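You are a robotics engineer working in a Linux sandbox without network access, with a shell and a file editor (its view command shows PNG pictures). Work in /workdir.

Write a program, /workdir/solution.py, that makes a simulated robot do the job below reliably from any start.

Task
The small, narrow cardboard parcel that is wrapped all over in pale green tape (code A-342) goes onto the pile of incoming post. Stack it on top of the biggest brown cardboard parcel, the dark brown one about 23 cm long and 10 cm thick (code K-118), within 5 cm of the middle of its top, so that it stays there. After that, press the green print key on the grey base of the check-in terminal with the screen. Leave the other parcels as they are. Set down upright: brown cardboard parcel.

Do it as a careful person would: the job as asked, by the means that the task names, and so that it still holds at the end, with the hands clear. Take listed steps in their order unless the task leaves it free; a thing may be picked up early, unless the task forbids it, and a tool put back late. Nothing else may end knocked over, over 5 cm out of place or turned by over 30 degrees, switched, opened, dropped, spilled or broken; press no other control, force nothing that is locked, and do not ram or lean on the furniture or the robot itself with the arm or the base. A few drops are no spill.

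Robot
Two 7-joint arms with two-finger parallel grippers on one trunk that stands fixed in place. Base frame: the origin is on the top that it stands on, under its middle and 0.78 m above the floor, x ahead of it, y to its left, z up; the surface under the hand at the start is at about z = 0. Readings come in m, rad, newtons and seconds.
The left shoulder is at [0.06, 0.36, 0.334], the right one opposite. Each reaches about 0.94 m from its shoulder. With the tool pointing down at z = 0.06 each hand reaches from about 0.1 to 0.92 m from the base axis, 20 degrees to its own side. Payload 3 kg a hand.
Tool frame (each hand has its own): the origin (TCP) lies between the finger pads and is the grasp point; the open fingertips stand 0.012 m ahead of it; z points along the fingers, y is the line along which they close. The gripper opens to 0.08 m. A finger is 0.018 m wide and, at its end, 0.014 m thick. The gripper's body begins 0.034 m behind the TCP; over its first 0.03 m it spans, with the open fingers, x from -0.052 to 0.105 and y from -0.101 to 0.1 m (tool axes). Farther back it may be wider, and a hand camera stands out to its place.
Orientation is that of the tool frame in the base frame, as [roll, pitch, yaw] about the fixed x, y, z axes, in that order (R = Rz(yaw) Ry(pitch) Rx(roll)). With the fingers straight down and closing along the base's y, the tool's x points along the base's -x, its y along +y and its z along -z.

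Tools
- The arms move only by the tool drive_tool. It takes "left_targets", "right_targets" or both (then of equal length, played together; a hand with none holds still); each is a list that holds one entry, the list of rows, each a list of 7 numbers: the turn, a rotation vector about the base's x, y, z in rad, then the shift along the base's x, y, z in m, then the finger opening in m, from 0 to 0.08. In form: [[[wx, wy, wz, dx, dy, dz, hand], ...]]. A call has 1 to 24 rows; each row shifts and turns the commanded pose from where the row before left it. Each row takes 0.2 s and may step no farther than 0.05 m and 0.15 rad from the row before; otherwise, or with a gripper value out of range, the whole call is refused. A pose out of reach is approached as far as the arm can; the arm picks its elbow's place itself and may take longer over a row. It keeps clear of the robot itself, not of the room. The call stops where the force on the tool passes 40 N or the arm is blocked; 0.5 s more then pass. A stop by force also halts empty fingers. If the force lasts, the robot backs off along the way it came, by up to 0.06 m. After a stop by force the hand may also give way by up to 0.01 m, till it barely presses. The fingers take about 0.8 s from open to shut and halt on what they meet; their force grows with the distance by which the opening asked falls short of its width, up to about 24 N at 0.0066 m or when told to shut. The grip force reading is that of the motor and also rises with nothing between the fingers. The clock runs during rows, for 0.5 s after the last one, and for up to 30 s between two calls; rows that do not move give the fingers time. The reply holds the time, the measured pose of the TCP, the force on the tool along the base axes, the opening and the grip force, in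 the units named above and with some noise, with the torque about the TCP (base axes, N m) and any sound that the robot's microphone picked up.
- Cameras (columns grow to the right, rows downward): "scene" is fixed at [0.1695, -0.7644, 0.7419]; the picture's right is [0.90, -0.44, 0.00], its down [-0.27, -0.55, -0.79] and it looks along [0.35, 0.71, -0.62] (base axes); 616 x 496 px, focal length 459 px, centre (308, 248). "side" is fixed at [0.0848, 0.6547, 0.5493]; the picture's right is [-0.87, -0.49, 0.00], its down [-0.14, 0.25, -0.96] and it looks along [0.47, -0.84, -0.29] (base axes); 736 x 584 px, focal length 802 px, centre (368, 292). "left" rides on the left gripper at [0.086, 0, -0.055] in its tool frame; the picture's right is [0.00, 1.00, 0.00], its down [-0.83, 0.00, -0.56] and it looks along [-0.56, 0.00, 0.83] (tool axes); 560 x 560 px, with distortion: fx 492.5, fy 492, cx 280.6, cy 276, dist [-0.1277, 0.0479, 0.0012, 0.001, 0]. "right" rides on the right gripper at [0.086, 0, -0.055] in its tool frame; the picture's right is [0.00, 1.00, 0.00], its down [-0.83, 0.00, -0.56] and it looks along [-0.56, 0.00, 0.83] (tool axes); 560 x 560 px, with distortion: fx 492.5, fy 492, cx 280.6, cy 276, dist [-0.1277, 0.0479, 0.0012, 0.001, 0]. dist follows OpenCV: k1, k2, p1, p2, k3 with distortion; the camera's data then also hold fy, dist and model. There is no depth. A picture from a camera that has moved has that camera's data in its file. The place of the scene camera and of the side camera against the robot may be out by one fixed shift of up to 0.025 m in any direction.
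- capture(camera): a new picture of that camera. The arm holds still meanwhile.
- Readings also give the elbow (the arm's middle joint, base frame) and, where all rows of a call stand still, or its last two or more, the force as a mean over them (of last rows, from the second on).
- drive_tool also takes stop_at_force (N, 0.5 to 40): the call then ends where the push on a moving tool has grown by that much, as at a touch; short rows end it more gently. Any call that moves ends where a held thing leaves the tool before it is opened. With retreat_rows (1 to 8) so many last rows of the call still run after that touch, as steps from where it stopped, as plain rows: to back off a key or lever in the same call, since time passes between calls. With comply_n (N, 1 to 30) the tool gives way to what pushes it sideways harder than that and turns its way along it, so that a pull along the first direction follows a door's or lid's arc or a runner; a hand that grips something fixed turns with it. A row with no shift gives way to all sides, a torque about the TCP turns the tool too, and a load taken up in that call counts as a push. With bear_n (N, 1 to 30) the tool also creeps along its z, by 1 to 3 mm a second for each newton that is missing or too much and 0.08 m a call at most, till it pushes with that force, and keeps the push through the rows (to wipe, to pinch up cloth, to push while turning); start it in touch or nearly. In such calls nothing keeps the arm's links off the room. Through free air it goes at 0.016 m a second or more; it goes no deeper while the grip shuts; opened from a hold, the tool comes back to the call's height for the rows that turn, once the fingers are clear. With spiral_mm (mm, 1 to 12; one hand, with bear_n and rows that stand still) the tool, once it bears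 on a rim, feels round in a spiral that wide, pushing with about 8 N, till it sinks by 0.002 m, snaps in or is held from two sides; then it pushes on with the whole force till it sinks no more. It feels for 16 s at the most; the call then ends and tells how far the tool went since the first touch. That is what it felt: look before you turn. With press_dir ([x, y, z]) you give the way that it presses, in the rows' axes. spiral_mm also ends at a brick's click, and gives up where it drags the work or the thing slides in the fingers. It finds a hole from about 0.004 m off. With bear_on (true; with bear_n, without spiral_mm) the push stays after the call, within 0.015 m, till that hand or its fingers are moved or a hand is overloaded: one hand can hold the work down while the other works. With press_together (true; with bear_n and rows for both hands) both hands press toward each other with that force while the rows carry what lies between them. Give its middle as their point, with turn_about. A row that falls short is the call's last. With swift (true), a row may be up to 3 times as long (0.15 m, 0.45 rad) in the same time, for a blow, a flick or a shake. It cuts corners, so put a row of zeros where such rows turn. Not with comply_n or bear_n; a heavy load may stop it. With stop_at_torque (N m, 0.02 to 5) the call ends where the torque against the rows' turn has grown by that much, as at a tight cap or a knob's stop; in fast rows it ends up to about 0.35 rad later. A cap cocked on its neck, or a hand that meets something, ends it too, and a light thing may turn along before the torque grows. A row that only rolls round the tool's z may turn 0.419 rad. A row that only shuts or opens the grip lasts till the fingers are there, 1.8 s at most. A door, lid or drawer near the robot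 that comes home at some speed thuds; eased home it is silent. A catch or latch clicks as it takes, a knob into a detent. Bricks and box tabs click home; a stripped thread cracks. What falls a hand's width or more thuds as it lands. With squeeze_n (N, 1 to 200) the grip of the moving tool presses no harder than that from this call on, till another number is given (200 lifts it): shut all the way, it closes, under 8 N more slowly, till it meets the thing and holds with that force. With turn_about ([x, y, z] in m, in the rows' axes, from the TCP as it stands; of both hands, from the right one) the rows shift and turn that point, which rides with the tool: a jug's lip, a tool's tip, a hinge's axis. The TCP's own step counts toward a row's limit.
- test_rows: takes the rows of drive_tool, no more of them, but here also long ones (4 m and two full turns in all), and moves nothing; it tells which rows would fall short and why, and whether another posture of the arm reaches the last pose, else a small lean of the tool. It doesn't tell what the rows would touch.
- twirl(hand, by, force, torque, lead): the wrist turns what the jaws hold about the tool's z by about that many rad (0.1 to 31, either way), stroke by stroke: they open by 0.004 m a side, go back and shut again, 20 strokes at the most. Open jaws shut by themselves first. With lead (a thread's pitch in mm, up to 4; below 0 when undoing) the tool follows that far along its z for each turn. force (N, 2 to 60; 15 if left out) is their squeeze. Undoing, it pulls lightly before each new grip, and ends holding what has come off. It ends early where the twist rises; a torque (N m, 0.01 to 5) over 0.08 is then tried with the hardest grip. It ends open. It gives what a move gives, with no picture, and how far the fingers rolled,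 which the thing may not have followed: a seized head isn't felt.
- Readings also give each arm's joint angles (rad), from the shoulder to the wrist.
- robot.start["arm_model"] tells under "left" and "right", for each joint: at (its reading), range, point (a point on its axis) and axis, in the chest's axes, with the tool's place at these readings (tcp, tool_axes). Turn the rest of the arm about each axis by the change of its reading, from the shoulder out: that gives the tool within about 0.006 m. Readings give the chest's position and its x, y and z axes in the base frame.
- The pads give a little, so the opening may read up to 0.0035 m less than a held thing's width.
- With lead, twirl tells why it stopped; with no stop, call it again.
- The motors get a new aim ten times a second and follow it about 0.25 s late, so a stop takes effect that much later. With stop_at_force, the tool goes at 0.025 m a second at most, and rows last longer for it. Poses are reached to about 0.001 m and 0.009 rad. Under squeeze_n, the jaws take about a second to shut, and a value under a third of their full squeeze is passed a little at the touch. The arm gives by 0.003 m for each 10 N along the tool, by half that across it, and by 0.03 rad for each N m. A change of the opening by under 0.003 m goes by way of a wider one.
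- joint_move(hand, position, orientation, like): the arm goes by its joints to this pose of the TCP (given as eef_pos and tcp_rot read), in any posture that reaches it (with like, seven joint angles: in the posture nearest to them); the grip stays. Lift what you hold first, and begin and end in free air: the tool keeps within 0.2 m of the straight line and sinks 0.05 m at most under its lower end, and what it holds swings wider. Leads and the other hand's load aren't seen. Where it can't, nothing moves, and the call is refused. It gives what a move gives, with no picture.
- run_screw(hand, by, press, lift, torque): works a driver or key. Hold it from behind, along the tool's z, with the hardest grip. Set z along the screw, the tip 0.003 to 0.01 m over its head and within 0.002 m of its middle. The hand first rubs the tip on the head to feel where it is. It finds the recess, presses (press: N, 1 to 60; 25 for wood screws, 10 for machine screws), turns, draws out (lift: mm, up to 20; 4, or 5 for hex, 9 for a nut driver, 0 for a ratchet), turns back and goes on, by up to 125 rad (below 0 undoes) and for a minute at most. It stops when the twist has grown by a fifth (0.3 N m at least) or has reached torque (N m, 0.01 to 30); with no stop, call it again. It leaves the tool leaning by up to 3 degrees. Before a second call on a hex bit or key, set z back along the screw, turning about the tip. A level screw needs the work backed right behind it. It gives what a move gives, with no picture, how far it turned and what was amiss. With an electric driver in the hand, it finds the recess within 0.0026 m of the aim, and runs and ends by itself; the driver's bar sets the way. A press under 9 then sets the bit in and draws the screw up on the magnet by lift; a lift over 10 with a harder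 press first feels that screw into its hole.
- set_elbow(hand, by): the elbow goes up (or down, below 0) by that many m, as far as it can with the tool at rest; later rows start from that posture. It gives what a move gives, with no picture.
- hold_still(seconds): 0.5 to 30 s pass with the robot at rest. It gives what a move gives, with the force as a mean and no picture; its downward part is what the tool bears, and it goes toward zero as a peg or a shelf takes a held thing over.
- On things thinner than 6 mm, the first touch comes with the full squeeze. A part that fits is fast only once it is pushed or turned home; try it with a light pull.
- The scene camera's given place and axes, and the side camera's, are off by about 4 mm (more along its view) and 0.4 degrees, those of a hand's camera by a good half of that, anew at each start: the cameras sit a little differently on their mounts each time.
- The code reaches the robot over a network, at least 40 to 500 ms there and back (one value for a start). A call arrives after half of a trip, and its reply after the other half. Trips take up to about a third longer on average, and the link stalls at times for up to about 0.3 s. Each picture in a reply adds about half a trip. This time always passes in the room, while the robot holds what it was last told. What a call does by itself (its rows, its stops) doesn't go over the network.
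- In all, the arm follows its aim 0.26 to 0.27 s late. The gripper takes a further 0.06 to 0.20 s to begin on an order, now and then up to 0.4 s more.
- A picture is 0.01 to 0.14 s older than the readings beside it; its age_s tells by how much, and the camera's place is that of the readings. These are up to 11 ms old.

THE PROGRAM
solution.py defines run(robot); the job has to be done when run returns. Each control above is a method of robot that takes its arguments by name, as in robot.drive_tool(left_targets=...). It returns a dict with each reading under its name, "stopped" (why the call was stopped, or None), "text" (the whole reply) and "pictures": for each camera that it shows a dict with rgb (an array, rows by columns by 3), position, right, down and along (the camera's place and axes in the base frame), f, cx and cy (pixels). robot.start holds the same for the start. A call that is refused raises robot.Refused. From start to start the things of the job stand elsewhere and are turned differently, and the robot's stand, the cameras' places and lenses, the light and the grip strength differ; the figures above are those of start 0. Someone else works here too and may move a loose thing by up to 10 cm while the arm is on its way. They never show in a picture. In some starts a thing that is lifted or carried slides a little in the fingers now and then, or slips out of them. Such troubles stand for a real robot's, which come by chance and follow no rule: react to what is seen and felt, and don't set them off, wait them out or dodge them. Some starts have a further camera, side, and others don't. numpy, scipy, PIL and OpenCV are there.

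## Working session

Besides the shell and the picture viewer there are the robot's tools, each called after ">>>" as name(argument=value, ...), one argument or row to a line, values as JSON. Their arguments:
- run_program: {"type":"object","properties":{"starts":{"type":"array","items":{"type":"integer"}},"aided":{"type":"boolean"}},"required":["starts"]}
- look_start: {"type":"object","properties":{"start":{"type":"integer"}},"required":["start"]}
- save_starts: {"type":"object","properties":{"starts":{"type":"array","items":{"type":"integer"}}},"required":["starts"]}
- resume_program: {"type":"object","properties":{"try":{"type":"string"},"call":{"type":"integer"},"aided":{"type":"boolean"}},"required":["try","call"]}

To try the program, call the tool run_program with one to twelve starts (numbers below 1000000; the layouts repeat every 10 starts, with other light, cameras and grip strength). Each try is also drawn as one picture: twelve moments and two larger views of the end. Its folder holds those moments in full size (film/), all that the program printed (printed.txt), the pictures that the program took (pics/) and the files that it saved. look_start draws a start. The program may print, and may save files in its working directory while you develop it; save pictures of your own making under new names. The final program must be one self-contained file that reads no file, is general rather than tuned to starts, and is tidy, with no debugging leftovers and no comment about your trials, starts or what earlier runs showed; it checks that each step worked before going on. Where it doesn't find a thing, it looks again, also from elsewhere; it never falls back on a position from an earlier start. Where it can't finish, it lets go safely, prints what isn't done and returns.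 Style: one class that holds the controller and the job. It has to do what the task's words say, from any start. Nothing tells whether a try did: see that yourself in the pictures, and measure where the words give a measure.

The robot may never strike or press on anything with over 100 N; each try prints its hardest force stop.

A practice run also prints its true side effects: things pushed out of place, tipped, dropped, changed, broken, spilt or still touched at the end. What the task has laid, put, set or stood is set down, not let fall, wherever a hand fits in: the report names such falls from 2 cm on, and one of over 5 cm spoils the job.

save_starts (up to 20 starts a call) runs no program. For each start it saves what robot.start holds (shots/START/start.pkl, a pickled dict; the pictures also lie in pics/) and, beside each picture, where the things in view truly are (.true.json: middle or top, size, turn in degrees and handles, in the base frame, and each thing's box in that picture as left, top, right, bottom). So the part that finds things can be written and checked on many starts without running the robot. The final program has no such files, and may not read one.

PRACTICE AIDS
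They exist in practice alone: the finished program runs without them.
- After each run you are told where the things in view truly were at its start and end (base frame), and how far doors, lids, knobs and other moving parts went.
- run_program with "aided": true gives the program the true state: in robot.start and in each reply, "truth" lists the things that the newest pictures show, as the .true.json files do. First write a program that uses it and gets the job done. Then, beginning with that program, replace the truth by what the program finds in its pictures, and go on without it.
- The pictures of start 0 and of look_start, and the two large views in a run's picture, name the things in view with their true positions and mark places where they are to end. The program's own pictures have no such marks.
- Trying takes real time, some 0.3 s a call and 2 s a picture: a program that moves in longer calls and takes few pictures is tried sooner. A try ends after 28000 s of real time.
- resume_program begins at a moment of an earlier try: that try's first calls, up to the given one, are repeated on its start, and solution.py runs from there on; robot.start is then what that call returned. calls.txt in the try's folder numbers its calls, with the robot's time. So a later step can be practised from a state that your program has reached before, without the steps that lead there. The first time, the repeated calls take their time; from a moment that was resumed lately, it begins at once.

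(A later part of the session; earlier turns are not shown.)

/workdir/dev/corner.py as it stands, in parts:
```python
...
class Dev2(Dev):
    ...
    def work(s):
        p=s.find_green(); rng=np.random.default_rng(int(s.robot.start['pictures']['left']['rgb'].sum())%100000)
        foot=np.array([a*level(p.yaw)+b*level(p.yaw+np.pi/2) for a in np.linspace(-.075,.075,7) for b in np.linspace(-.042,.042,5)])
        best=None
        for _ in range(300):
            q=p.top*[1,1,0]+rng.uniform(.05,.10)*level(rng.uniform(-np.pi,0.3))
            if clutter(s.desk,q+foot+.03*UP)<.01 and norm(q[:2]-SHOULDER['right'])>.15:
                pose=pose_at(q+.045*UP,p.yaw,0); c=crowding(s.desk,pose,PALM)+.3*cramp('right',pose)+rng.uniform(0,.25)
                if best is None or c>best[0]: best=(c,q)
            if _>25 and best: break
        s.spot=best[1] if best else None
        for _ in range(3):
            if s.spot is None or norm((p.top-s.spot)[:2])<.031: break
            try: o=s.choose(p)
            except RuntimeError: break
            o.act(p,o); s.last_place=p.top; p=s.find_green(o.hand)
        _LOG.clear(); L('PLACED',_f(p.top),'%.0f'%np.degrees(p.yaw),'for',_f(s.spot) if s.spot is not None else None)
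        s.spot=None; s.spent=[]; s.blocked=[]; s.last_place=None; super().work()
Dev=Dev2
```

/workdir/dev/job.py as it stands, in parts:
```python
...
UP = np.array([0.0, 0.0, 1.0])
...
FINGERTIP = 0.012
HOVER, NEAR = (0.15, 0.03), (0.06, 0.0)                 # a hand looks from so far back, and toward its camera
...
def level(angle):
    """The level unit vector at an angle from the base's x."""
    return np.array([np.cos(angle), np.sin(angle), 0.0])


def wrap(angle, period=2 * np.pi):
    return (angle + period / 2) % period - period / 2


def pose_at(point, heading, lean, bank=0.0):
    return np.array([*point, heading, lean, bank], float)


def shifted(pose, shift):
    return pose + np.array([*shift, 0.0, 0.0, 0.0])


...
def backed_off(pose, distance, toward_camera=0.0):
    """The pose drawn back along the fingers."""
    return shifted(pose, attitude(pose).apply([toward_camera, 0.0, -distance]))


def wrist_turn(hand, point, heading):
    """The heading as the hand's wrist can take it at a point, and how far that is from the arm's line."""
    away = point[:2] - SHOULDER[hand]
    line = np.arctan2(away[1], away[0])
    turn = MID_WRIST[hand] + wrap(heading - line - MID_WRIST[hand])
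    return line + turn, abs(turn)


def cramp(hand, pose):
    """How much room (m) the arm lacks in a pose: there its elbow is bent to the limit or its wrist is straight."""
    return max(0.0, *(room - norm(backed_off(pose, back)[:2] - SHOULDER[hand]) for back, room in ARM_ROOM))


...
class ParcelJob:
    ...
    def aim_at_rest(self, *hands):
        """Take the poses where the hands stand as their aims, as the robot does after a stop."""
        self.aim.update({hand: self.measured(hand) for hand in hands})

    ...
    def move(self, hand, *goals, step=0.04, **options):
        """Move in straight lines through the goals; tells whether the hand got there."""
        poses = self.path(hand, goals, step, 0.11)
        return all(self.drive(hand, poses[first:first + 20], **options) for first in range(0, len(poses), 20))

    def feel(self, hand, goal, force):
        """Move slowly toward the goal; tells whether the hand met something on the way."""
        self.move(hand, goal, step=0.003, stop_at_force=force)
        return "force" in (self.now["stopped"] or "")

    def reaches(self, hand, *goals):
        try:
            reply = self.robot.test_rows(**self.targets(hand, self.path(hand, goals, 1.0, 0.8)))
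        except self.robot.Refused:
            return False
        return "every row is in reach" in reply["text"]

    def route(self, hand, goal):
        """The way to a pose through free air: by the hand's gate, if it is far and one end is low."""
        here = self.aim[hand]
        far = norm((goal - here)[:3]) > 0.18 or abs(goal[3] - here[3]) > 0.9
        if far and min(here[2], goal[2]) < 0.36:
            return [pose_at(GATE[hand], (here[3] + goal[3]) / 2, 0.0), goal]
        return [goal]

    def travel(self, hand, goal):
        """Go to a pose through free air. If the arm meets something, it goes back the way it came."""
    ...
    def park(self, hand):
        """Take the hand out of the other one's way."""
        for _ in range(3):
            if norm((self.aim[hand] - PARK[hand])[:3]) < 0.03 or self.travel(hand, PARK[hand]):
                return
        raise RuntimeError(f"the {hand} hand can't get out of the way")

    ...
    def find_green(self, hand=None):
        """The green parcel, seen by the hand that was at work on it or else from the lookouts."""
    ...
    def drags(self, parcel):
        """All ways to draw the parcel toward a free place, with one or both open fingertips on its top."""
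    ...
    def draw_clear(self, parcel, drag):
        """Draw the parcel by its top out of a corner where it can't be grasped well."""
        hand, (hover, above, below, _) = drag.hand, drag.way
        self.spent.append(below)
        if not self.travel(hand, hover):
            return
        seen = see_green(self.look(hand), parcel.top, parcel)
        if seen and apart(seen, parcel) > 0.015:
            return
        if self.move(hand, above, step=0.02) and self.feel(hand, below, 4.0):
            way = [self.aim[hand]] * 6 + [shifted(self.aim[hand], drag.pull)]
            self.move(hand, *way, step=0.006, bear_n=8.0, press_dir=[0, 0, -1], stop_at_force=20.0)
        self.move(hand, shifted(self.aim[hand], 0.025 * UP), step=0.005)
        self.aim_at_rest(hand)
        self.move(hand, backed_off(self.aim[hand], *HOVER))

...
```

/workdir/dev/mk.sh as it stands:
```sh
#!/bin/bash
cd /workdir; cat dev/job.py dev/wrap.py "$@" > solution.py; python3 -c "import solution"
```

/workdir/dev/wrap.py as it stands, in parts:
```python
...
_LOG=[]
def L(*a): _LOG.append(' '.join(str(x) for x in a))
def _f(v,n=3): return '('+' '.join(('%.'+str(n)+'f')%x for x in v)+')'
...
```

```bash
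cd /workdir && grep -h "40 N\|STOP" runs/042_*/log.txt | grep -v "as much as was asked" | cut -c1-330 | head; grep -h EXP runs/042_*/log.txt | cut -c1-200
python3 - <<'E'
s=open('/workdir/dev/corner.py').read()
s=s.replace("_LOG.clear(); ","").replace("s.last_place=None; super().work()","s.last_place=None")
open('/workdir/dev/corner2.py','w').write(s)
E
bash dev/mk.sh dev/corner2.py
```

```text
117.1 work l 20 (0.347 -0.209 0.083) w 0.0801 F (-0.7 0.0 -0.3) T (-0.01 -0.04 0.06) q (0.7 0.7 0.4 1.9 -0.4 0.7 -0.4) miss (18 76 0 0 0 -1) STOP stopped in row 8 (left hand): the force on the tool passed its limit at 40 N (the readings are from after the 
EXP trail 0.000 lean 0.0 dir 21 F (0.1 -0.4 -0.4) dz -4.7  moved -3 (0.264 -0.361 0.070)
EXP trail 0.000 lean 0.0 dir 17 F (-0.2 0.5 7.6) dz -0.1  moved 81 (0.343 -0.341 0.070)
EXP trail 0.000 lean 0.0 dir -162 F (-0.9 0.0 0.0) dz -3.4  moved 4 (0.339 -0.341 0.070)
EXP trail 0.000 lean 0.0 dir -162 F (0.8 0.9 7.1) dz 0.1  moved 77 (0.266 -0.365 0.071)
EXP trail 0.018 lean 0.0 dir 19 F (-0.3 -2.2 8.0) dz -0.2  moved 78 (0.342 -0.343 0.071)
EXP trail 0.018 lean 0.0 dir -162 F (0.2 0.8 8.0) dz -0.3  moved 79 (0.267 -0.368 0.071)
EXP trail 0.018 lean 0.0 dir 19 F (-1.1 -3.2 7.6) dz -0.1  moved 77 (0.340 -0.346 0.070)
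EXP trail 0.018 lean 0.0 dir -162 F (-0.4 0.3 8.5) dz -0.1  moved 79 (0.265 -0.370 0.071)
EXP trail 0.000 lean 0.3 dir 19 F (1.1 0.4 0.6) dz -2.1  moved 71 (0.333 -0.348 0.065)
EXP trail 0.000 lean 0.3 dir -160 F (3.1 1.6 7.2) dz -0.1  moved 55 (0.281 -0.368 0.064)
EXP trail 0.018 lean 0.3 dir 19 F (-1.7 0.7 8.5) dz -2.2  moved 77 (0.354 -0.342 0.065)
EXP trail 0.018 lean 0.3 dir -163 F (4.5 -1.5 8.3) dz 0.0  moved 74 (0.284 -0.366 0.064)
EXP trail 0.000 lean 0.0 dir 79 F (1.1 0.6 1.6) dz -1.4  moved 2 (0.328 -0.298 0.070)
EXP trail 0.000 lean 0.0 dir 79 F (0.6 0.0 0.3) dz -3.7  moved -4 (0.329 -0.303 0.070)
EXP trail 0.000 lean 0.0 dir 80 F (-0.2 -2.6 7.1) dz 0.0  moved 78 (0.340 -0.225 0.070)
EXP trail 0.000 lean 0.0 dir -102 F (-0.3 3.2 9.1) dz -0.3  moved 76 (0.325 -0.300 0.071)
EXP trail 0.018 lean 0.0 dir 77 F (0.0 -3.5 8.2) dz -0.2  moved 79 (0.342 -0.223 0.071)
EXP trail 0.018 lean 0.0 dir -103 F (0.9 2.3 7.4) dz 0.0  moved 79 (0.326 -0.301 0.070)
EXP trail 0.018 lean 0.0 dir 77 F (-1.2 -3.4 8.1) dz 0.2  moved 79 (0.343 -0.224 0.071)
EXP trail 0.018 lean 0.0 dir -103 F (-0.7 0.0 -0.3) dz 0.1 stopped in row 8 (left hand): the force on the tool passed i moved 2 (0.344 -0.226 0.070)
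EXP trail 0.000 lean 0.3 dir -103 F (1.8 3.1 9.6) dz -0.2  moved 81 (0.328 -0.305 0.070)
EXP trail 0.000 lean 0.3 dir 78 F (0.2 0.0 0.5) dz -1.8  moved 74 (0.342 -0.233 0.065)
EXP trail 0.018 lean 0.3 dir -101 F (2.0 2.3 9.3) dz 0.1  moved 78 (0.327 -0.310 0.065)
EXP trail 0.018 lean 0.3 dir 79 F (-0.3 -1.4 6.8) dz 0.0  moved 77 (0.343 -0.235 0.065)
```

>>> run_program(
  starts=[2201,2203,2206],
  aided=true,
)

```text
start 2201: the program ran to its end; ended at 38 s after 23 calls; force stops 0; side effects: none; picture: runs/044_start2201/film.png
truly, at the start (base frame, m): cardboard parcel middle [0.234, -0.271, 0.036], turned -159.0 degrees; cardboard parcel middle [0.607, 0.227, 0.196], turned -105.0 degrees; print key middle [0.532, -0.145, 0.049], slid to -0.0 (shut 0.0, open 0.003); parcel terminal plug middle [0.77, -0.38, 0.16], turned -90.0 degrees; large padded mailer middle [0.584, 0.254, 0.122], turned -95.0 degrees; padded mailer middle [0.609, 0.222, 0.118], turned -95.0 degrees
truly, at the end (base frame, m): cardboard parcel middle [0.247, -0.327, 0.036], turned -159.0 degrees; cardboard parcel middle [0.607, 0.227, 0.196], turned -105.0 degrees; print key middle [0.532, -0.145, 0.049], slid to -0.0 (shut 0.0, open 0.003); parcel scale middle [0.345, -0.64, 0.19], turned -90.0 degrees; mode dial middle [0.548, -0.262, 0.054], turned to -40.0 degrees (shut -40.0, open 40.0); feed key middle [0.555, -0.5, 0.08], slid to -0.0 (shut 0.0, open 0.003); undo key middle [0.532, -0.192, 0.049], slid to -0.0 (shut 0.0, open 0.003); label printer middle [0.61, -0.47, 0.039], turned -90.0 degrees; parcel scale tare button middle [0.226, -0.7, 0.064], slid to -0.0 (shut 0.0, open 0.002); printer lid middle [0.639, -0.47, 0.085], turned to -0.0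 degrees (shut 0.0, open 105.0); terminal power switch middle [0.536, -0.08, 0.048], turned to 12.0 degrees (shut -12.0, open 12.0)
truly, parts that move: print key slides from 0 (shut) to 3 (open) mm: -0 at the start, -0 to -0 on the way, -0 at the end; mode dial turns from -40 (shut) to 40 (open) degrees: -40 at the start, -40 to -40 on the way, -40 at the end; undo key slides from 0 (shut) to 3 (open) mm: -0 at the start, -0 to -0 on the way, -0 at the end; terminal power switch turns from -12 (shut) to 12 (open) degrees: 12 at the start, 12 to 12 on the way, 12 at the end; feed key slides from 0 (shut) to 3 (open) mm: -0 at the start, -0 to -0 on the way, -0 at the end; printer lid turns from 0 (shut) to 105 (open) degrees: -0 at the start, -0 to -0 on the way, -0 at the end; parcel scale tare button slides from 0 (shut) to 2 (open) mm: -0 at the start, -0 to -0 on the way, -0 at the end
Done: the green parcel stands on the brown one and the print key was pressed.

start 2203: the program ran to its end; ended at 39 s after 23 calls; force stops 1, the hardest at 40 N; side effects: none; picture: runs/044_start2203/film.png
truly, at the start (base frame, m): cardboard parcel middle [0.327, -0.303, 0.036], turned -102.0 degrees; cardboard parcel middle [0.607, 0.227, 0.196], turned -105.0 degrees; print key middle [0.532, -0.145, 0.049], slid to -0.0 (shut 0.0, open 0.003); large padded mailer middle [0.584, 0.254, 0.122], turned -95.0 degrees; padded mailer middle [0.609, 0.222, 0.118], turned -95.0 degrees; parcel terminal plug middle [0.77, -0.38, 0.16], turned -90.0 degrees; dark mailing bag middle [0.52, 0.306, 0.087], turned -74.0 degrees; mode dial middle [0.548, -0.262, 0.054], turned to -40.0 degrees (shut -40.0, open 40.0); cardboard parcel middle [0.702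, 0.115, 0.056], turned -86.0 degrees; cardboard parcel middle [0.589, 0.306, 0.035], turned -76.0 degrees; printer lid middle [0.639, -0.47, 0.085], turned to -0.0 degrees (shut 0.0, open 105.0); undo key middle [0.532, -0.192, 0.049], slid to -0.0 (shut 0.0, open 0.003); feed key middle [0.555, -0.5, 0.08], slid to -0.0 (shut 0.0, open 0.003); cardboard parcel middle [0.702, 0.355, 0.056], turned -98.0 degrees; cardboard parcel middle [0.442, 0.317, 0.04], turned -65.0 degrees; scanner plug middle [0.635, -0.085, 0.069], turned -90.0 degrees
truly, at the end (base frame, m): cardboard parcel middle [0.32, -0.336, 0.036], turned -101.0 degrees; cardboard parcel middle [0.607, 0.227, 0.196], turned -105.0 degrees; print key middle [0.532, -0.145, 0.049], slid to -0.0 (shut 0.0, open 0.003); mode dial middle [0.548, -0.262, 0.054], turned to -40.0 degrees (shut -40.0, open 40.0); undo key middle [0.532, -0.192, 0.049], slid to -0.0 (shut 0.0, open 0.003); terminal power switch middle [0.536, -0.08, 0.048], turned to 12.0 degrees (shut -12.0, open 12.0); scanner cord middle [0.33, 0.025, 0.01]; feed key middle [0.555, -0.5, 0.08], slid to -0.0 (shut 0.0, open 0.003); parcel scale middle [0.345, -0.64, 0.19], turned -90.0 degrees; label printer middle [0.61, -0.47, 0.039], turned -90.0 degrees; printer lid middle [0.639, -0.47, 0.085], turned to -0.0 degrees (shut 0.0, open 105.0); scanner plug middle [0.635, -0.085, 0.069], turned -90.0 degrees
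truly, parts that move: print key slides from 0 (shut) to 3 (open) mm: -0 at the start, -0 to -0 on the way, -0 at the end; mode dial turns from -40 (shut) to 40 (open) degrees: -40 at the start, -40 to -40 on the way, -40 at the end; printer lid turns from 0 (shut) to 105 (open) degrees: -0 at the start, -0 to -0 on the way, -0 at the end; undo key slides from 0 (shut) to 3 (open) mm: -0 at the start, -0 to -0 on the way, -0 at the end; feed key slides from 0 (shut) to 3 (open) mm: -0 at the start, -0 to -0 on the way, -0 at the end; terminal power switch turns from -12 (shut) to 12 (open) degrees: 12 at the start, 12 to 12 on the way, 12 at the end
Done: the green parcel stands on the brown one and the print key was pressed.

start 2206: the program ran to its end; ended at 66 s after 34 calls; force stops 1, the hardest at 40 N; side effects: none; picture: runs/044_start2206/film.png
truly, at the start (base frame, m): cardboard parcel middle [0.324, -0.219, 0.036], turned 9.0 degrees; cardboard parcel middle [0.607, 0.227, 0.196], turned -105.0 degrees; print key middle [0.532, -0.145, 0.049], slid to -0.0 (shut 0.0, open 0.003); large padded mailer middle [0.584, 0.254, 0.122], turned -95.0 degrees; padded mailer middle [0.609, 0.222, 0.118], turned -95.0 degrees; dark mailing bag middle [0.52, 0.306, 0.087], turned -74.0 degrees; cardboard parcel middle [0.702, 0.115, 0.056], turned -86.0 degrees; scanner plug middle [0.635, -0.085, 0.069], turned -90.0 degrees
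truly, at the end (base frame, m): cardboard parcel middle [0.405, -0.232, 0.036], turned 13.0 degrees; cardboard parcel middle [0.607, 0.227, 0.196], turned -105.0 degrees; print key middle [0.532, -0.145, 0.049], slid to -0.0 (shut 0.0, open 0.003); mode dial middle [0.548, -0.262, 0.054], turned to -40.0 degrees (shut -40.0, open 40.0); undo key middle [0.532, -0.192, 0.049], slid to -0.0 (shut 0.0, open 0.003); feed key middle [0.555, -0.5, 0.08], slid to -0.0 (shut 0.0, open 0.003); terminal power switch middle [0.536, -0.08, 0.048], turned to 12.0 degrees (shut -12.0, open 12.0); label printer middle [0.61, -0.47, 0.039], turned -90.0 degrees; printer lid middle [0.639, -0.47, 0.085], turned to -0.0 degrees (shut 0.0, open 105.0); scanner plug middle [0.635, -0.085, 0.069], turned -90.0 degrees; parcel scale middle [0.345, -0.64, 0.19], turned -90.0 degrees; label roll middle [0.64, -0.47, 0.038], turned 0.0 degrees; scanner cord middle [0.33, 0.025, 0.01]; parcel terminal cord middle [0.733, -0.366, 0.04]
truly, parts that move: print key slides from 0 (shut) to 3 (open) mm: -0 at the start, -0 to -0 on the way, -0 at the end; mode dial turns from -40 (shut) to 40 (open) degrees: -40 at the start, -40 to -40 on the way, -40 at the end; undo key slides from 0 (shut) to 3 (open) mm: -0 at the start, -0 to -0 on the way, -0 at the end; terminal power switch turns from -12 (shut) to 12 (open) degrees: 12 at the start, 12 to 12 on the way, 12 at the end; feed key slides from 0 (shut) to 3 (open) mm: -0 at the start, -0 to -0 on the way, -0 at the end; printer lid turns from 0 (shut) to 105 (open) degrees: -0 at the start, -0 to -0 on the way, -0 at the end
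Done: the green parcel stands on the brown one and the print key was pressed.
```

```bash
cd /workdir && cp dev/job_v5.py solution.py; for n in 2201 2203 2206; do echo == $n; grep -E "draw_clear|TRUE g|GRASP" runs/044_start$n/log.txt | sed -E 's/ q \([^)]*\)//' | cut -c1-260; done
```

```text
== 2201
  TRUE g [0.234, -0.271, 0.036] -159.0 0
  GRASP(drag) (0.24 -0.27 0.07 -2.76 0.00 0.00) {'hand': 'left', 'cost': 10.44} tests 1
 10.6 draw_clear l 13 (0.350 -0.039 0.419) w 0.0799 F (0.0 -0.2 0.2) T (-0.03 -0.04 0.02) miss (0 1 -1 -5 -4 3) 
 13.7 draw_clear l 13 (0.264 -0.261 0.232) w 0.0799 F (0.8 -1.2 0.0) T (0.00 0.01 0.01) miss (0 1 -1 0 2 -7) 
  look l draw_clear #1
 16.2 draw_clear l 7 (0.237 -0.272 0.107) w 0.0799 F (0.2 0.2 0.3) T (-0.02 0.01 0.01) miss (1 0 -1 2 2 -4) 
 18.9 draw_clear l 13 (0.235 -0.273 0.083) w 0.0799 F (1.3 0.2 1.0) T (0.00 -0.01 -0.04) miss (-0 0 12 2 2 -4) STOP stopped in row 10 (left hand): the force on the tool changed by as much as was asked; the commanded pose now l
 21.1 draw_clear l 16 (0.237 -0.278 0.083) w 0.0798 F (-0.5 1.6 1.5) T (-0.08 -0.02 0.01) miss (-14 52 -0 0 0 3) STOP stopped in row 9 (left hand): the force on the tool changed by as much as was asked; the commanded pose now li
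 22.9 draw_clear l 6 (0.238 -0.278 0.108) w 0.0799 F (0.7 0.1 -0.5) T (0.01 -0.02 0.01) miss (1 0 0 0 0 0) 
 24.3 draw_clear l 4 (0.265 -0.265 0.259) w 0.0799 F (-0.1 -0.6 -0.4) T (-0.01 -0.01 0.03) miss (-1 1 0 -2 2 2) 
  TRUE g [0.236, -0.277, 0.036] -159.0 0
  GRASP(drag) (0.26 -0.32 0.07 -2.77 0.00 0.00) {'hand': 'left', 'cost': 11.34} tests 1
 25.9 draw_clear l 2 (0.284 -0.307 0.232) w 0.0799 F (-0.5 -0.8 0.3) T (0.03 0.05 -0.01) miss (-1 1 -0 -4 -3 -2) 
  look l draw_clear #3
 28.2 draw_clear l 7 (0.256 -0.318 0.108) w 0.0799 F (0.2 -0.5 -1.2) T (0.00 0.01 -0.01) miss (-1 0 0 -4 -3 1) 
 30.9 draw_clear l 13 (0.257 -0.320 0.083) w 0.0799 F (-0.2 1.0 1.1) T (-0.02 -0.01 -0.03) miss (-0 -1 13 -4 -3 -2) STOP stopped in row 11 (left hand): the force on the tool changed by as much as was asked; the commanded pose now l
 34.8 draw_clear l 15 (0.268 -0.371 0.083) w 0.0799 F (-0.7 3.0 8.4) T (0.36 0.18 -0.06) miss (-0 1 -0 0 1 -9) 
 36.4 draw_clear l 5 (0.268 -0.370 0.104) w 0.0799 F (0.2 0.2 0.1) T (0.01 0.01 0.00) miss (-1 1 -4 0 0 -2) 
 37.9 draw_clear l 4 (0.297 -0.361 0.255) w 0.0799 F (0.0 0.0 -0.2) T (-0.03 -0.02 0.02) miss (2 -1 1 5 0 4) 
  TRUE g [0.247, -0.327, 0.036] -159.0 0
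== 2203
  TRUE g [0.327, -0.303, 0.036] -102.0 0
  GRASP(drag) (0.33 -0.29 0.07 -1.77 0.00 0.00) {'hand': 'left', 'cost': 10.17} tests 1
 10.4 draw_clear l 9 (0.349 -0.043 0.419) w 0.0797 F (0.3 -0.6 0.2) T (0.01 0.00 -0.02) miss (-1 -3 -1 0 -2 -2) 
 12.9 draw_clear l 9 (0.334 -0.257 0.234) w 0.0797 F (0.2 1.0 0.5) T (-0.01 0.03 -0.01) miss (0 -1 1 -6 -3 4) 
  look l draw_clear #1
 15.5 draw_clear l 7 (0.330 -0.284 0.108) w 0.0797 F (0.4 0.2 0.3) T (-0.01 0.01 0.00) miss (2 1 -0 -2 -3 4) 
 18.4 draw_clear l 13 (0.329 -0.285 0.084) w 0.0797 F (0.7 -1.2 1.2) T (0.02 0.00 0.00) miss (1 -0 12 -2 -2 2) STOP stopped in row 11 (left hand): the force on the tool changed by as much as was asked; the commanded pose now l
 20.9 draw_clear l 16 (0.327 -0.295 0.083) w 0.0797 F (-0.1 0.8 0.8) T (-0.01 0.05 0.01) miss (12 46 -0 -0 2 -1) STOP stopped in row 9 (left hand): the force on the tool passed its limit at 40 N (the readings are from after the 
 22.8 draw_clear l 6 (0.328 -0.295 0.108) w 0.0797 F (0.7 1.1 0.1) T (-0.01 -0.03 0.01) miss (1 -0 -1 0 0 1) 
 24.4 draw_clear l 4 (0.335 -0.264 0.258) w 0.0797 F (-0.3 -0.5 0.0) T (0.01 0.04 0.00) miss (1 2 0 -0 2 0) 
  TRUE g [0.326, -0.311, 0.036] -102.0 0
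  GRASP(drag) (0.28 -0.29 0.07 -1.77 0.00 0.00) {'hand': 'left', 'cost': 11.07} tests 1
 26.4 draw_clear l 2 (0.289 -0.258 0.232) w 0.0797 F (0.3 -0.4 0.7) T (0.01 -0.03 0.00) miss (0 -0 -1 -3 2 4) 
  look l draw_clear #3
 29.0 draw_clear l 7 (0.283 -0.289 0.108) w 0.0797 F (-0.1 0.5 -0.2) T (0.01 0.00 -0.04) miss (0 -2 1 -3 -0 2) 
 31.9 draw_clear l 13 (0.281 -0.286 0.083) w 0.0796 F (-0.2 0.5 1.5) T (0.01 -0.05 0.02) miss (-1 1 13 -3 -0 2) STOP stopped in row 11 (left hand): the force on the tool changed by as much as was asked; the commanded pose now l
 35.1 draw_clear l 14 (0.276 -0.311 0.083) w 0.0796 F (-0.5 0.1 1.4) T (-0.04 -0.05 0.03) miss (7 21 -0 4 -0 14) STOP stopped in row 12 (left hand): the force on the tool changed by as much as was asked; the commanded pose now l
 36.8 draw_clear l 5 (0.276 -0.310 0.108) w 0.0797 F (-0.6 -0.1 -0.3) T (0.01 -0.03 -0.01) miss (1 1 0 1 0 -1) 
 38.3 draw_clear l 4 (0.278 -0.279 0.259) w 0.0797 F (-0.3 -0.1 0.4) T (0.03 0.03 -0.03) miss (-2 1 1 0 2 0) 
  TRUE g [0.32, -0.336, 0.036] -101.0 0
== 2206
  TRUE g [0.324, -0.219, 0.036] 9.0 0
  GRASP(drag) (0.31 -0.22 0.07 0.16 0.00 0.00) {'hand': 'left', 'cost': 10.39} tests 1
 10.3 draw_clear l 8 (0.350 -0.039 0.418) w 0.0799 F (0.0 -0.6 -0.1) T (0.03 0.00 0.01) miss (0 1 -2 3 -0 2) 
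 12.5 draw_clear l 7 (0.276 -0.229 0.232) w 0.0799 F (0.1 0.0 -0.1) T (0.00 -0.03 0.00) miss (-1 -0 -1 -1 -2 4) 
  look l draw_clear #1
 15.2 draw_clear l 7 (0.306 -0.224 0.107) w 0.0799 F (0.4 -0.3 0.0) T (-0.01 0.00 0.00) miss (-0 0 -1 -1 -2 -0) 
 18.0 draw_clear l 13 (0.307 -0.224 0.083) w 0.0799 F (0.0 -0.1 -0.5) T (0.02 -0.02 0.01) miss (1 1 12 -1 -2 -0) STOP stopped in row 11 (left hand): the force on the tool changed by as much as was asked; the commanded pose now l
 20.6 draw_clear l 20 (0.314 -0.225 0.083) w 0.0799 F (-0.3 0.2 -0.2) T (0.02 0.01 0.00) miss (-72 12 -0 0 0 0) STOP stopped in row 9 (left hand): the force on the tool passed its limit at 40 N (the readings are from after the 
 22.3 draw_clear l 5 (0.314 -0.226 0.108) w 0.0799 F (-0.1 -0.2 0.5) T (-0.01 -0.02 0.02) miss (-0 -0 -0 0 0 0) 
 23.8 draw_clear l 4 (0.284 -0.230 0.259) w 0.0799 F (-0.1 0.3 -0.8) T (0.00 0.01 -0.05) miss (-0 0 1 1 0 -1) 
  TRUE g [0.33, -0.221, 0.036] 9.0 0
  GRASP(drag) (0.32 -0.22 0.07 -3.00 0.00 0.00) {'hand': 'left', 'cost': 10.56} tests 1
 28.3 draw_clear l 15 (0.350 -0.041 0.421) w 0.0799 F (-0.2 -0.7 1.1) T (0.00 0.00 0.02) miss (0 -1 1 -7 7 -2) 
 32.1 draw_clear l 15 (0.346 -0.217 0.233) w 0.0799 F (-0.3 0.7 0.3) T (-0.01 0.01 -0.02) miss (-0 0 -0 -10 -0 2) 
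  look l draw_clear #3
 34.8 draw_clear l 7 (0.317 -0.221 0.108) w 0.0799 F (-0.6 0.0 0.3) T (0.03 -0.02 0.00) miss (0 1 0 -5 -0 4) 
 37.6 draw_clear l 13 (0.317 -0.221 0.083) w 0.0799 F (-1.0 -0.5 0.5) T (0.07 -0.02 0.01) miss (1 1 13 -5 2 2) STOP stopped in row 11 (left hand): the force on the tool changed by as much as was asked; the commanded pose now l
 39.9 draw_clear l 20 (0.321 -0.222 0.083) w 0.0799 F (0.8 -1.0 -0.2) T (0.01 0.04 -0.01) miss (-74 16 0 3 -2 -1) STOP stopped in row 8 (left hand): the force on the tool changed by as much as was asked; the commanded pose now li
 41.8 draw_clear l 6 (0.319 -0.222 0.109) w 0.0799 F (-0.7 -0.4 -0.6) T (0.06 0.02 0.02) miss (-3 0 0 -2 -0 1) 
 43.4 draw_clear l 4 (0.348 -0.218 0.258) w 0.0799 F (0.1 0.7 0.2) T (0.04 -0.02 0.01) miss (0 -1 -1 0 2 0) 
  GRASP(drag) (0.32 -0.27 0.07 0.15 0.00 0.00) {'hand': 'left', 'cost': 11.28} tests 1
 48.0 draw_clear l 15 (0.349 -0.041 0.420) w 0.0799 F (-0.4 0.0 0.4) T (-0.01 0.03 -0.01) miss (-1 -1 0 1 -0 2) 
 51.8 draw_clear l 15 (0.291 -0.275 0.233) w 0.0799 F (-0.2 0.5 0.6) T (0.04 -0.01 -0.02) miss (-0 -1 0 -1 -0 1) 
  look l draw_clear #5
 54.5 draw_clear l 7 (0.320 -0.270 0.108) w 0.0799 F (0.5 -0.3 0.0) T (0.00 -0.02 -0.02) miss (-1 1 0 -5 -2 -2) 
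 57.5 draw_clear l 13 (0.320 -0.271 0.083) w 0.0799 F (0.4 -1.2 0.7) T (0.02 0.00 0.03) miss (-1 -1 12 -5 -0 -1) STOP stopped in row 11 (left hand): the force on the tool changed by as much as was asked; the commanded pose now l
 62.6 draw_clear l 20 (0.398 -0.283 0.083) w 0.0799 F (-3.9 0.4 8.7) T (0.34 0.11 0.08) miss (-1 1 -0 4 -2 7) 
 64.5 draw_clear l 6 (0.399 -0.283 0.105) w 0.0799 F (-0.2 -0.4 -0.1) T (-0.01 0.01 0.00) miss (-0 1 -3 4 -2 -1) 
 66.1 draw_clear l 4 (0.369 -0.286 0.255) w 0.0799 F (-0.3 0.3 -0.2) T (0.00 -0.04 0.00) miss (-1 1 -0 0 2 -2) 
  TRUE g [0.405, -0.232, 0.036] 13.0 0
```

```bash
cd /workdir && cat > dev/dragz.py <<'E'
# experiment: sideways drags with several forces and speeds
class Dev2(Dev):
    def work(s):
        p=s.find_green(); s.park('right'); home=p.top.copy(); out=[]
        V=[(4,.006),(4,.006),(4,.003),(4,.003),(8,.003),(8,.003),(0,.004),(0,.004),(2.5,.004),(2.5,.004)]
        for k,(n_,step) in enumerate(V*3):
            trail=.018; lean=0
            side=level(p.yaw+np.pi/2); side=side*(1 if (side@(np.array([.32,-.28,0])-p.top))>0 else -1)
            h=min((wrist_turn('left',p.top,p.yaw+a) for a in (np.pi/2,-np.pi/2)),key=lambda x:x[1])[0]
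            pose=backed_off(pose_at(p.top-trail*side,h,lean),FINGERTIP)
            s.travel('left',backed_off(pose,*HOVER)); s.move('left',shifted(pose,.025*UP)); s.feel('left',shifted(pose,-.012*UP),4.)
            here=s.aim['left']
            if n_: s.move('left',*[here]*6,shifted(here,.08*side),step=step,bear_n=n_,press_dir=[0,0,-1],stop_at_force=20.)
            else: s.move('left',shifted(here,-.0015*UP),shifted(here,.08*side-.0015*UP),step=step,stop_at_force=20.)
            n=s.now
            r='N %.1f step %.3f F %s dz %.1f %s'%(n_,step,_f(n['left_wrist_force'],1),1e3*(n['left_eef_pos'][2]-here[2]),'' if not n['stopped'] else 'STOP40' if '40 N' in n['stopped'] else 'STOP')
            s.move('left',shifted(s.aim['left'],.025*UP),step=.005); s.aim_at_rest('left'); s.move('left',backed_off(s.aim['left'],*HOVER))
            s.last_place=p.top; q=s.find_green('left'); L('EXP',r,'moved %.0f'%(1e3*(q.top-p.top)@side),'z %.3f'%q.top[2],'FALLEN'*bool(q.fallen)); p=q
Dev=Dev2
E
bash dev/mk.sh dev/dragz.py
```

```text
(no output)
```

>>> run_program(
  starts=[2203,2206],
  aided=true,
)

```text
start 2203: the program ran to its end; ended at 471 s after 235 calls; force stops 4, the hardest at 40 N; side effects: none; picture: runs/045_start2203/film.png
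truly, at the start (base frame, m): cardboard parcel middle [0.327, -0.303, 0.036], turned -102.0 degrees; cardboard parcel middle [0.607, 0.227, 0.196], turned -105.0 degrees; print key middle [0.532, -0.145, 0.049], slid to -0.0 (shut 0.0, open 0.003); large padded mailer middle [0.584, 0.254, 0.122], turned -95.0 degrees; padded mailer middle [0.609, 0.222, 0.118], turned -95.0 degrees; parcel terminal plug middle [0.77, -0.38, 0.16], turned -90.0 degrees; dark mailing bag middle [0.52, 0.306, 0.087], turned -74.0 degrees; mode dial middle [0.548, -0.262, 0.054], turned to -40.0 degrees (shut -40.0, open 40.0); cardboard parcel middle [0.702, 0.115, 0.056], turned -86.0 degrees; cardboard parcel middle [0.589, 0.306, 0.035], turned -76.0 degrees; printer lid middle [0.639, -0.47, 0.085], turned to -0.0 degrees (shut 0.0, open 105.0); undo key middle [0.532, -0.192, 0.049], slid to -0.0 (shut 0.0, open 0.003); feed key middle [0.555, -0.5, 0.08], slid to -0.0 (shut 0.0, open 0.003); cardboard parcel middle [0.702, 0.355, 0.056], turned -98.0 degrees; cardboard parcel middle [0.442, 0.317, 0.04], turned -65.0 degrees; scanner plug middle [0.635, -0.085, 0.069], turned -90.0 degrees
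truly, at the end (base frame, m): cardboard parcel middle [0.339, -0.314, 0.036], turned -135.0 degrees; cardboard parcel middle [0.607, 0.227, 0.196], turned -105.0 degrees; print key middle [0.532, -0.145, 0.049], slid to -0.0 (shut 0.0, open 0.003); mode dial middle [0.548, -0.262, 0.054], turned to -40.0 degrees (shut -40.0, open 40.0); undo key middle [0.532, -0.192, 0.049], slid to -0.0 (shut 0.0, open 0.003); terminal power switch middle [0.536, -0.08, 0.048], turned to 12.0 degrees (shut -12.0, open 12.0); scanner plug middle [0.635, -0.085, 0.069], turned -90.0 degrees; feed key middle [0.555, -0.5, 0.08], slid to -0.0 (shut 0.0, open 0.003); label printer middle [0.61, -0.47, 0.039], turned -90.0 degrees; printer lid middle [0.639, -0.47, 0.085], turned to -0.0 degrees (shut 0.0, open 105.0); scanner cord middle [0.33, 0.025, 0.01]; parcel terminal plug middle [0.77, -0.38, 0.16], turned -90.0 degrees; parcel terminal cord middle [0.733, -0.366, 0.04]; parcel scale middle [0.345, -0.64, 0.19], turned -90.0 degrees
truly, parts that move: print key slides from 0 (shut) to 3 (open) mm: -0 at the start, -0 to -0 on the way, -0 at the end; mode dial turns from -40 (shut) to 40 (open) degrees: -40 at the start, -40 to -40 on the way, -40 at the end; printer lid turns from 0 (shut) to 105 (open) degrees: -0 at the start, -0 to -0 on the way, -0 at the end; undo key slides from 0 (shut) to 3 (open) mm: -0 at the start, -0 to -0 on the way, -0 at the end; feed key slides from 0 (shut) to 3 (open) mm: -0 at the start, -0 to -0 on the way, -0 at the end; terminal power switch turns from -12 (shut) to 12 (open) degrees: 12 at the start, 12 to 12 on the way, 12 at the end; parcel scale tare button slides from 0 (shut) to 2 (open) mm: -0 at the start, -0 to -0 on the way,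 -0 at the end
Done: the green parcel stands on the brown one and the print key was pressed.

start 2206: the program ran to its end; ended at 421 s after 228 calls; force stops 1, the hardest at 40 N; side effects: none; picture: runs/045_start2206/film.png
truly, at the start (base frame, m): cardboard parcel middle [0.324, -0.219, 0.036], turned 9.0 degrees; cardboard parcel middle [0.607, 0.227, 0.196], turned -105.0 degrees; print key middle [0.532, -0.145, 0.049], slid to -0.0 (shut 0.0, open 0.003); large padded mailer middle [0.584, 0.254, 0.122], turned -95.0 degrees; padded mailer middle [0.609, 0.222, 0.118], turned -95.0 degrees; dark mailing bag middle [0.52, 0.306, 0.087], turned -74.0 degrees; cardboard parcel middle [0.702, 0.115, 0.056], turned -86.0 degrees; scanner plug middle [0.635, -0.085, 0.069], turned -90.0 degrees
truly, at the end (base frame, m): cardboard parcel middle [0.255, -0.255, 0.036], turned 12.0 degrees; cardboard parcel middle [0.607, 0.227, 0.196], turned -105.0 degrees; print key middle [0.532, -0.145, 0.049], slid to -0.0 (shut 0.0, open 0.003); undo key middle [0.532, -0.192, 0.049], slid to -0.0 (shut 0.0, open 0.003); mode dial middle [0.548, -0.262, 0.054], turned to -40.0 degrees (shut -40.0, open 40.0); scanner cord middle [0.33, 0.025, 0.01]; terminal power switch middle [0.536, -0.08, 0.048], turned to 12.0 degrees (shut -12.0, open 12.0); parcel scale middle [0.345, -0.64, 0.19], turned -90.0 degrees; feed key middle [0.555, -0.5, 0.08], slid to -0.0 (shut 0.0, open 0.003)
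truly, parts that move: print key slides from 0 (shut) to 3 (open) mm: -0 at the start, -0 to -0 on the way, -0 at the end; mode dial turns from -40 (shut) to 40 (open) degrees: -40 at the start, -40 to -40 on the way, -40 at the end; undo key slides from 0 (shut) to 3 (open) mm: -0 at the start, -0 to -0 on the way, -0 at the end; terminal power switch turns from -12 (shut) to 12 (open) degrees: 12 at the start, 12 to 12 on the way, 12 at the end; feed key slides from 0 (shut) to 3 (open) mm: -0 at the start, -0 to -0 on the way, -0 at the end; printer lid turns from 0 (shut) to 105 (open) degrees: -0 at the start, -0 to -0 on the way, -0 at the end
Done: the green parcel stands on the brown one and the print key was pressed.
```

```bash
cd /workdir && cp dev/job_v5.py solution.py; grep -h EXP runs/045_*/log.txt | sed -E 's/EXP //; s/ z 0.07[01]//; s/ F \([^)]*\)//' | sort -s -k2,2 -k4,4 | awk '{k=$2" "$4; $1=$2=$3=$4=""; gsub(/dz|moved/,""); gsub(/ +/," "); a[k]=a[k]" |"$0} END{for(k in a) print k": "a[k]}' | sort
```

```text
0.0 0.004:  | 0.8 6 | 1.0 11 | 3.4 8 | -0.2 STOP 3 | 1.2 28 | 0.1 STOP 1 | -0.2 STOP 3 | 2.0 5 | -0.4 -2 | 0.4 0 | -0.2 -2 | 0.5 0
2.5 0.004:  | 0.6 5 | -0.1 STOP40 6 | 1.6 5 | -1.5 11 | -0.5 9 | 1.1 2 | -0.5 3 | -1.9 5 | -0.1 2 | 0.0 0 | -0.1 3 | -0.6 -0
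4.0 0.003:  | 2.9 20 | 2.5 22 | 3.0 14 | -0.1 45 | -0.1 16 | 2.7 18 | -0.1 STOP 12 | 1.2 20 | 1.7 19 | -0.1 STOP 24 | 0.0 -0 | 0.0 -0
4.0 0.006:  | 2.9 6 | 0.8 23 | 0.0 STOP40 2 | -0.3 STOP 16 | 0.0 STOP40 1 | -0.1 STOP 6 | 2.4 2 | 0.0 STOP 6 | 1.6 25 | 0.3 STOP40 1 | 0.0 -0 | 0.0 0
8.0 0.003:  | -0.3 STOP40 19 | -0.3 78 | -0.1 78 | 0.0 75 | 0.0 74 | -0.5 76 | -0.1 76 | 0.1 73 | 0.2 80 | -1.3 1 | -1.2 -0 | 0.0 0
```

```bash
cd /workdir && sed -i 's/V=\[.*\]$/V=[(8,.003),(8,.003),(8,.006),(8,.006),(12,.003),(12,.003),(12,.006),(12,.006),(16,.004),(16,.004)]/; s/press_dir=\[0,0,-1\],stop_at_force=20.)/press_dir=[0,0,-1])/' dev/dragz.py && sed -i 's/h=min((wrist_turn/side=side if True else side; h=min((wrist_turn/' dev/dragz.py && grep -n "V=\|bear_n" dev/dragz.py && bash dev/mk.sh dev/dragz.py
```

```text
5:        V=[(8,.003),(8,.003),(8,.006),(8,.006),(12,.003),(12,.003),(12,.006),(12,.006),(16,.004),(16,.004)]
13:            if n_: s.move('left',*[here]*6,shifted(here,.08*side),step=step,bear_n=n_,press_dir=[0,0,-1])
```

>>> run_program(
  starts=[2203,2209],
  aided=true,
)

```text
start 2203: the program ran to its end; ended at 464 s after 231 calls; force stops 8, the hardest at 40 N; side effects: none; picture: runs/046_start2203/film.png
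truly, at the start (base frame, m): cardboard parcel middle [0.327, -0.303, 0.036], turned -102.0 degrees; cardboard parcel middle [0.607, 0.227, 0.196], turned -105.0 degrees; print key middle [0.532, -0.145, 0.049], slid to -0.0 (shut 0.0, open 0.003); large padded mailer middle [0.584, 0.254, 0.122], turned -95.0 degrees; padded mailer middle [0.609, 0.222, 0.118], turned -95.0 degrees; parcel terminal plug middle [0.77, -0.38, 0.16], turned -90.0 degrees; dark mailing bag middle [0.52, 0.306, 0.087], turned -74.0 degrees; mode dial middle [0.548, -0.262, 0.054], turned to -40.0 degrees (shut -40.0, open 40.0); cardboard parcel middle [0.702, 0.115, 0.056], turned -86.0 degrees; cardboard parcel middle [0.589, 0.306, 0.035], turned -76.0 degrees; printer lid middle [0.639, -0.47, 0.085], turned to -0.0 degrees (shut 0.0, open 105.0); undo key middle [0.532, -0.192, 0.049], slid to -0.0 (shut 0.0, open 0.003); feed key middle [0.555, -0.5, 0.08], slid to -0.0 (shut 0.0, open 0.003); cardboard parcel middle [0.702, 0.355, 0.056], turned -98.0 degrees; cardboard parcel middle [0.442, 0.317, 0.04], turned -65.0 degrees; scanner plug middle [0.635, -0.085, 0.069], turned -90.0 degrees
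truly, at the end (base frame, m): cardboard parcel middle [0.34, -0.287, 0.036], turned -110.0 degrees; cardboard parcel middle [0.607, 0.227, 0.196], turned -105.0 degrees; print key middle [0.532, -0.145, 0.049], slid to -0.0 (shut 0.0, open 0.003); undo key middle [0.532, -0.192, 0.049], slid to -0.0 (shut 0.0, open 0.003); mode dial middle [0.548, -0.262, 0.054], turned to -40.0 degrees (shut -40.0, open 40.0); terminal power switch middle [0.536, -0.08, 0.048], turned to 12.0 degrees (shut -12.0, open 12.0); scanner cord middle [0.33, 0.025, 0.01]; feed key middle [0.555, -0.5, 0.08], slid to -0.0 (shut 0.0, open 0.003); scanner plug middle [0.635, -0.085, 0.069], turned -90.0 degrees; label printer middle [0.61, -0.47, 0.039], turned -90.0 degrees; printer lid middle [0.639, -0.47, 0.085], turned to -0.0 degrees (shut 0.0, open 105.0); parcel scale middle [0.345, -0.64, 0.19], turned -90.0 degrees; parcel terminal plug middle [0.77, -0.38, 0.16], turned -90.0 degrees
truly, parts that move: print key slides from 0 (shut) to 3 (open) mm: -0 at the start, -0 to -0 on the way, -0 at the end; mode dial turns from -40 (shut) to 40 (open) degrees: -40 at the start, -40 to -40 on the way, -40 at the end; printer lid turns from 0 (shut) to 105 (open) degrees: -0 at the start, -0 to -0 on the way, -0 at the end; undo key slides from 0 (shut) to 3 (open) mm: -0 at the start, -0 to -0 on the way, -0 at the end; feed key slides from 0 (shut) to 3 (open) mm: -0 at the start, -0 to -0 on the way, -0 at the end; terminal power switch turns from -12 (shut) to 12 (open) degrees: 12 at the start, 12 to 12 on the way, 12 at the end; parcel scale tare button slides from 0 (shut) to 2 (open) mm: -0 at the start, -0 to -0 on the way, -0 at the end
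Done: the green parcel stands on the brown one and the print key was pressed.

start 2209: the program ran to its end; ended at 449 s after 233 calls; force stops 5, the hardest at 40 N; side effects: none; picture: runs/046_start2209/film.png
truly, at the start (base frame, m): cardboard parcel middle [0.296, -0.291, 0.036], turned -124.0 degrees; cardboard parcel middle [0.607, 0.227, 0.196], turned -105.0 degrees; print key middle [0.532, -0.145, 0.049], slid to -0.0 (shut 0.0, open 0.003); large padded mailer middle [0.584, 0.254, 0.122], turned -95.0 degrees; padded mailer middle [0.609, 0.222, 0.118], turned -95.0 degrees; dark mailing bag middle [0.52, 0.306, 0.087], turned -74.0 degrees; mode dial middle [0.548, -0.262, 0.054], turned to -40.0 degrees (shut -40.0, open 40.0); undo key middle [0.532, -0.192, 0.049], slid to -0.0 (shut 0.0, open 0.003); cardboard parcel middle [0.702, 0.115, 0.056], turned -86.0 degrees; parcel terminal plug middle [0.77, -0.38, 0.16], turned -90.0 degrees; terminal power switch middle [0.536, -0.08, 0.048], turned to 12.0 degrees (shut -12.0, open 12.0); scanner plug middle [0.635, -0.085, 0.069], turned -90.0 degrees; cardboard parcel middle [0.589, 0.306, 0.035], turned -76.0 degrees; feed key middle [0.555, -0.5, 0.08], slid to -0.0 (shut 0.0, open 0.003)
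truly, at the end (base frame, m): cardboard parcel middle [0.338, -0.265, 0.036], turned -126.0 degrees; cardboard parcel middle [0.607, 0.227, 0.196], turned -105.0 degrees; print key middle [0.532, -0.145, 0.049], slid to -0.0 (shut 0.0, open 0.003); undo key middle [0.532, -0.192, 0.049], slid to -0.0 (shut 0.0, open 0.003); mode dial middle [0.548, -0.262, 0.054], turned to -40.0 degrees (shut -40.0, open 40.0); terminal power switch middle [0.536, -0.08, 0.048], turned to 12.0 degrees (shut -12.0, open 12.0); feed key middle [0.555, -0.5, 0.08], slid to -0.0 (shut 0.0, open 0.003); scanner cord middle [0.33, 0.025, 0.01]; scanner plug middle [0.635, -0.085, 0.069], turned -90.0 degrees; label printer middle [0.61, -0.47, 0.039], turned -90.0 degrees; printer lid middle [0.639, -0.47, 0.085], turned to -0.0 degrees (shut 0.0, open 105.0); parcel scale middle [0.345, -0.64, 0.19], turned -90.0 degrees; parcel terminal plug middle [0.77, -0.38, 0.16], turned -90.0 degrees
truly, parts that move: print key slides from 0 (shut) to 3 (open) mm: -0 at the start, -0 to -0 on the way, -0 at the end; mode dial turns from -40 (shut) to 40 (open) degrees: -40 at the start, -40 to -40 on the way, -40 at the end; undo key slides from 0 (shut) to 3 (open) mm: -0 at the start, -0 to -0 on the way, -0 at the end; terminal power switch turns from -12 (shut) to 12 (open) degrees: 12 at the start, 12 to 12 on the way, 12 at the end; feed key slides from 0 (shut) to 3 (open) mm: -0 at the start, -0 to -0 on the way, -0 at the end; printer lid turns from 0 (shut) to 105 (open) degrees: -0 at the start, -0 to -0 on the way, -0 at the end; parcel scale tare button slides from 0 (shut) to 2 (open) mm: -0 at the start, -0 to -0 on the way, -0 at the end
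Done: the green parcel stands on the brown one and the print key was pressed.
```

```bash
cd /workdir && cp dev/job_v5.py solution.py; grep -h EXP runs/046_*/log.txt | sed -E 's/EXP //; s/ z 0.07[01]//; s/ F \([^)]*\)//' | sort -s -k2,2 -k4,4 | awk '{k=$2" "$4; $1=$2=$3=$4=""; gsub(/dz|moved/,""); gsub(/ +/," "); a[k]=a[k]" |"$0} END{for(k in a) print k": "a[k]}' | sort
```

```text
12.0 0.003:  | 0.1 79 | -0.1 STOP40 3 | 0.0 76 | -0.1 80 | -0.1 79 | -0.1 79 | 0.1 79 | 0.1 79 | -0.2 78 | 0.1 80 | -0.1 79 | 0.0 81
12.0 0.006:  | -0.1 80 | 0.0 81 | 0.0 79 | -0.1 80 | -0.3 81 | 0.1 78 | 0.0 79 | -0.5 77 | -0.3 78 | 0.0 79 | 0.1 80 | -0.1 78
16.0 0.004:  | -0.1 83 | -0.2 79 | 0.2 79 | -0.1 80 | -0.1 81 | -0.2 81 | -0.1 80 | 0.1 80 | -0.3 80 | 0.0 80 | -0.2 77 | -0.1 78
8.0 0.003:  | 0.0 76 | -0.2 70 | -0.1 STOP40 40 | -0.1 STOP40 21 | -0.3 78 | -0.3 STOP40 68 | 0.2 80 | -0.1 STOP40 52 | 0.0 STOP40 67 | 0.0 74 | -0.4 78 | 0.0 77
8.0 0.006:  | -0.1 79 | -0.4 76 | 0.2 STOP40 1 | 0.0 STOP40 3 | 0.1 STOP40 1 | -0.2 STOP40 3 | -0.1 STOP40 9 | -0.1 78 | 0.1 79 | 0.5 STOP40 11 | -0.1 79 | 0.2 STOP40 54
```

```bash
cd /workdir && python3 - <<'E'
s=open('dev/job.py').read()
s=s.replace("""            way = [self.aim[hand]] * 6 + [shifted(self.aim[hand], drag.pull)]
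            self.move(hand, *way, step=0.006, bear_n=8.0, press_dir=[0, 0, -1], stop_at_force=20.0)
""","""            here = self.aim[hand]
            self.move(hand, *[here] * 6, shifted(here, drag.pull), step=0.006, bear_n=14.0, press_dir=[0, 0, -1])
""")
open('dev/job.py','w').write(s)
E
cat > dev/dragw.py <<'E'
# experiment: the job's own drags with random lean, offset and direction
class Dev2(Dev):
    spot=None
    def free_spot(s): return s.spot
    def work(s):
        p=s.find_green(); s.park('right'); rng=np.random.default_rng(int(s.robot.start['pictures']['left']['rgb'].sum())%100000)
        for k in range(24):
            if p.fallen: L('EXP fallen; end'); break
            while True:
                s.spot=p.top*[1,1,0]+.08*level(rng.uniform(0,6.3))
                if .27<s.spot[0]<.39 and -.36<s.spot[1]<-.17: break
            o=[x for x in s.drags(p) if x.hand=='left']; rng.shuffle(o); s.spent=[]
            o=next(x for x in o if s.reaches('left',*s.route('left',x.way[0]),*x.way[1:]) and cramp('left',x.way[2])==0 and x.way[2][0]<.42)
            b=o.way[2]; off=(b[:3]-p.top)@level(p.yaw); ac=o.pull@level(b[3])/norm(o.pull); n0=len(_LOG)
            o.act(p,o); st=any('40 N' in l for l in _LOG[n0:]); s.last_place=p.top; q=s.find_green('left')
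            L('EXP lean %.1f off %.3f across %.1f'%(b[4],abs(off),ac),'moved %.0f'%(1e3*(q.top-p.top)@o.pull/norm(o.pull)),'turn %.0f'%np.degrees(wrap(q.yaw-p.yaw,np.pi)),'STOP40'*st,'FALLEN'*bool(q.fallen)); p=q
Dev=Dev2
E
bash dev/mk.sh dev/dragw.py
```

```text
(no output)
```

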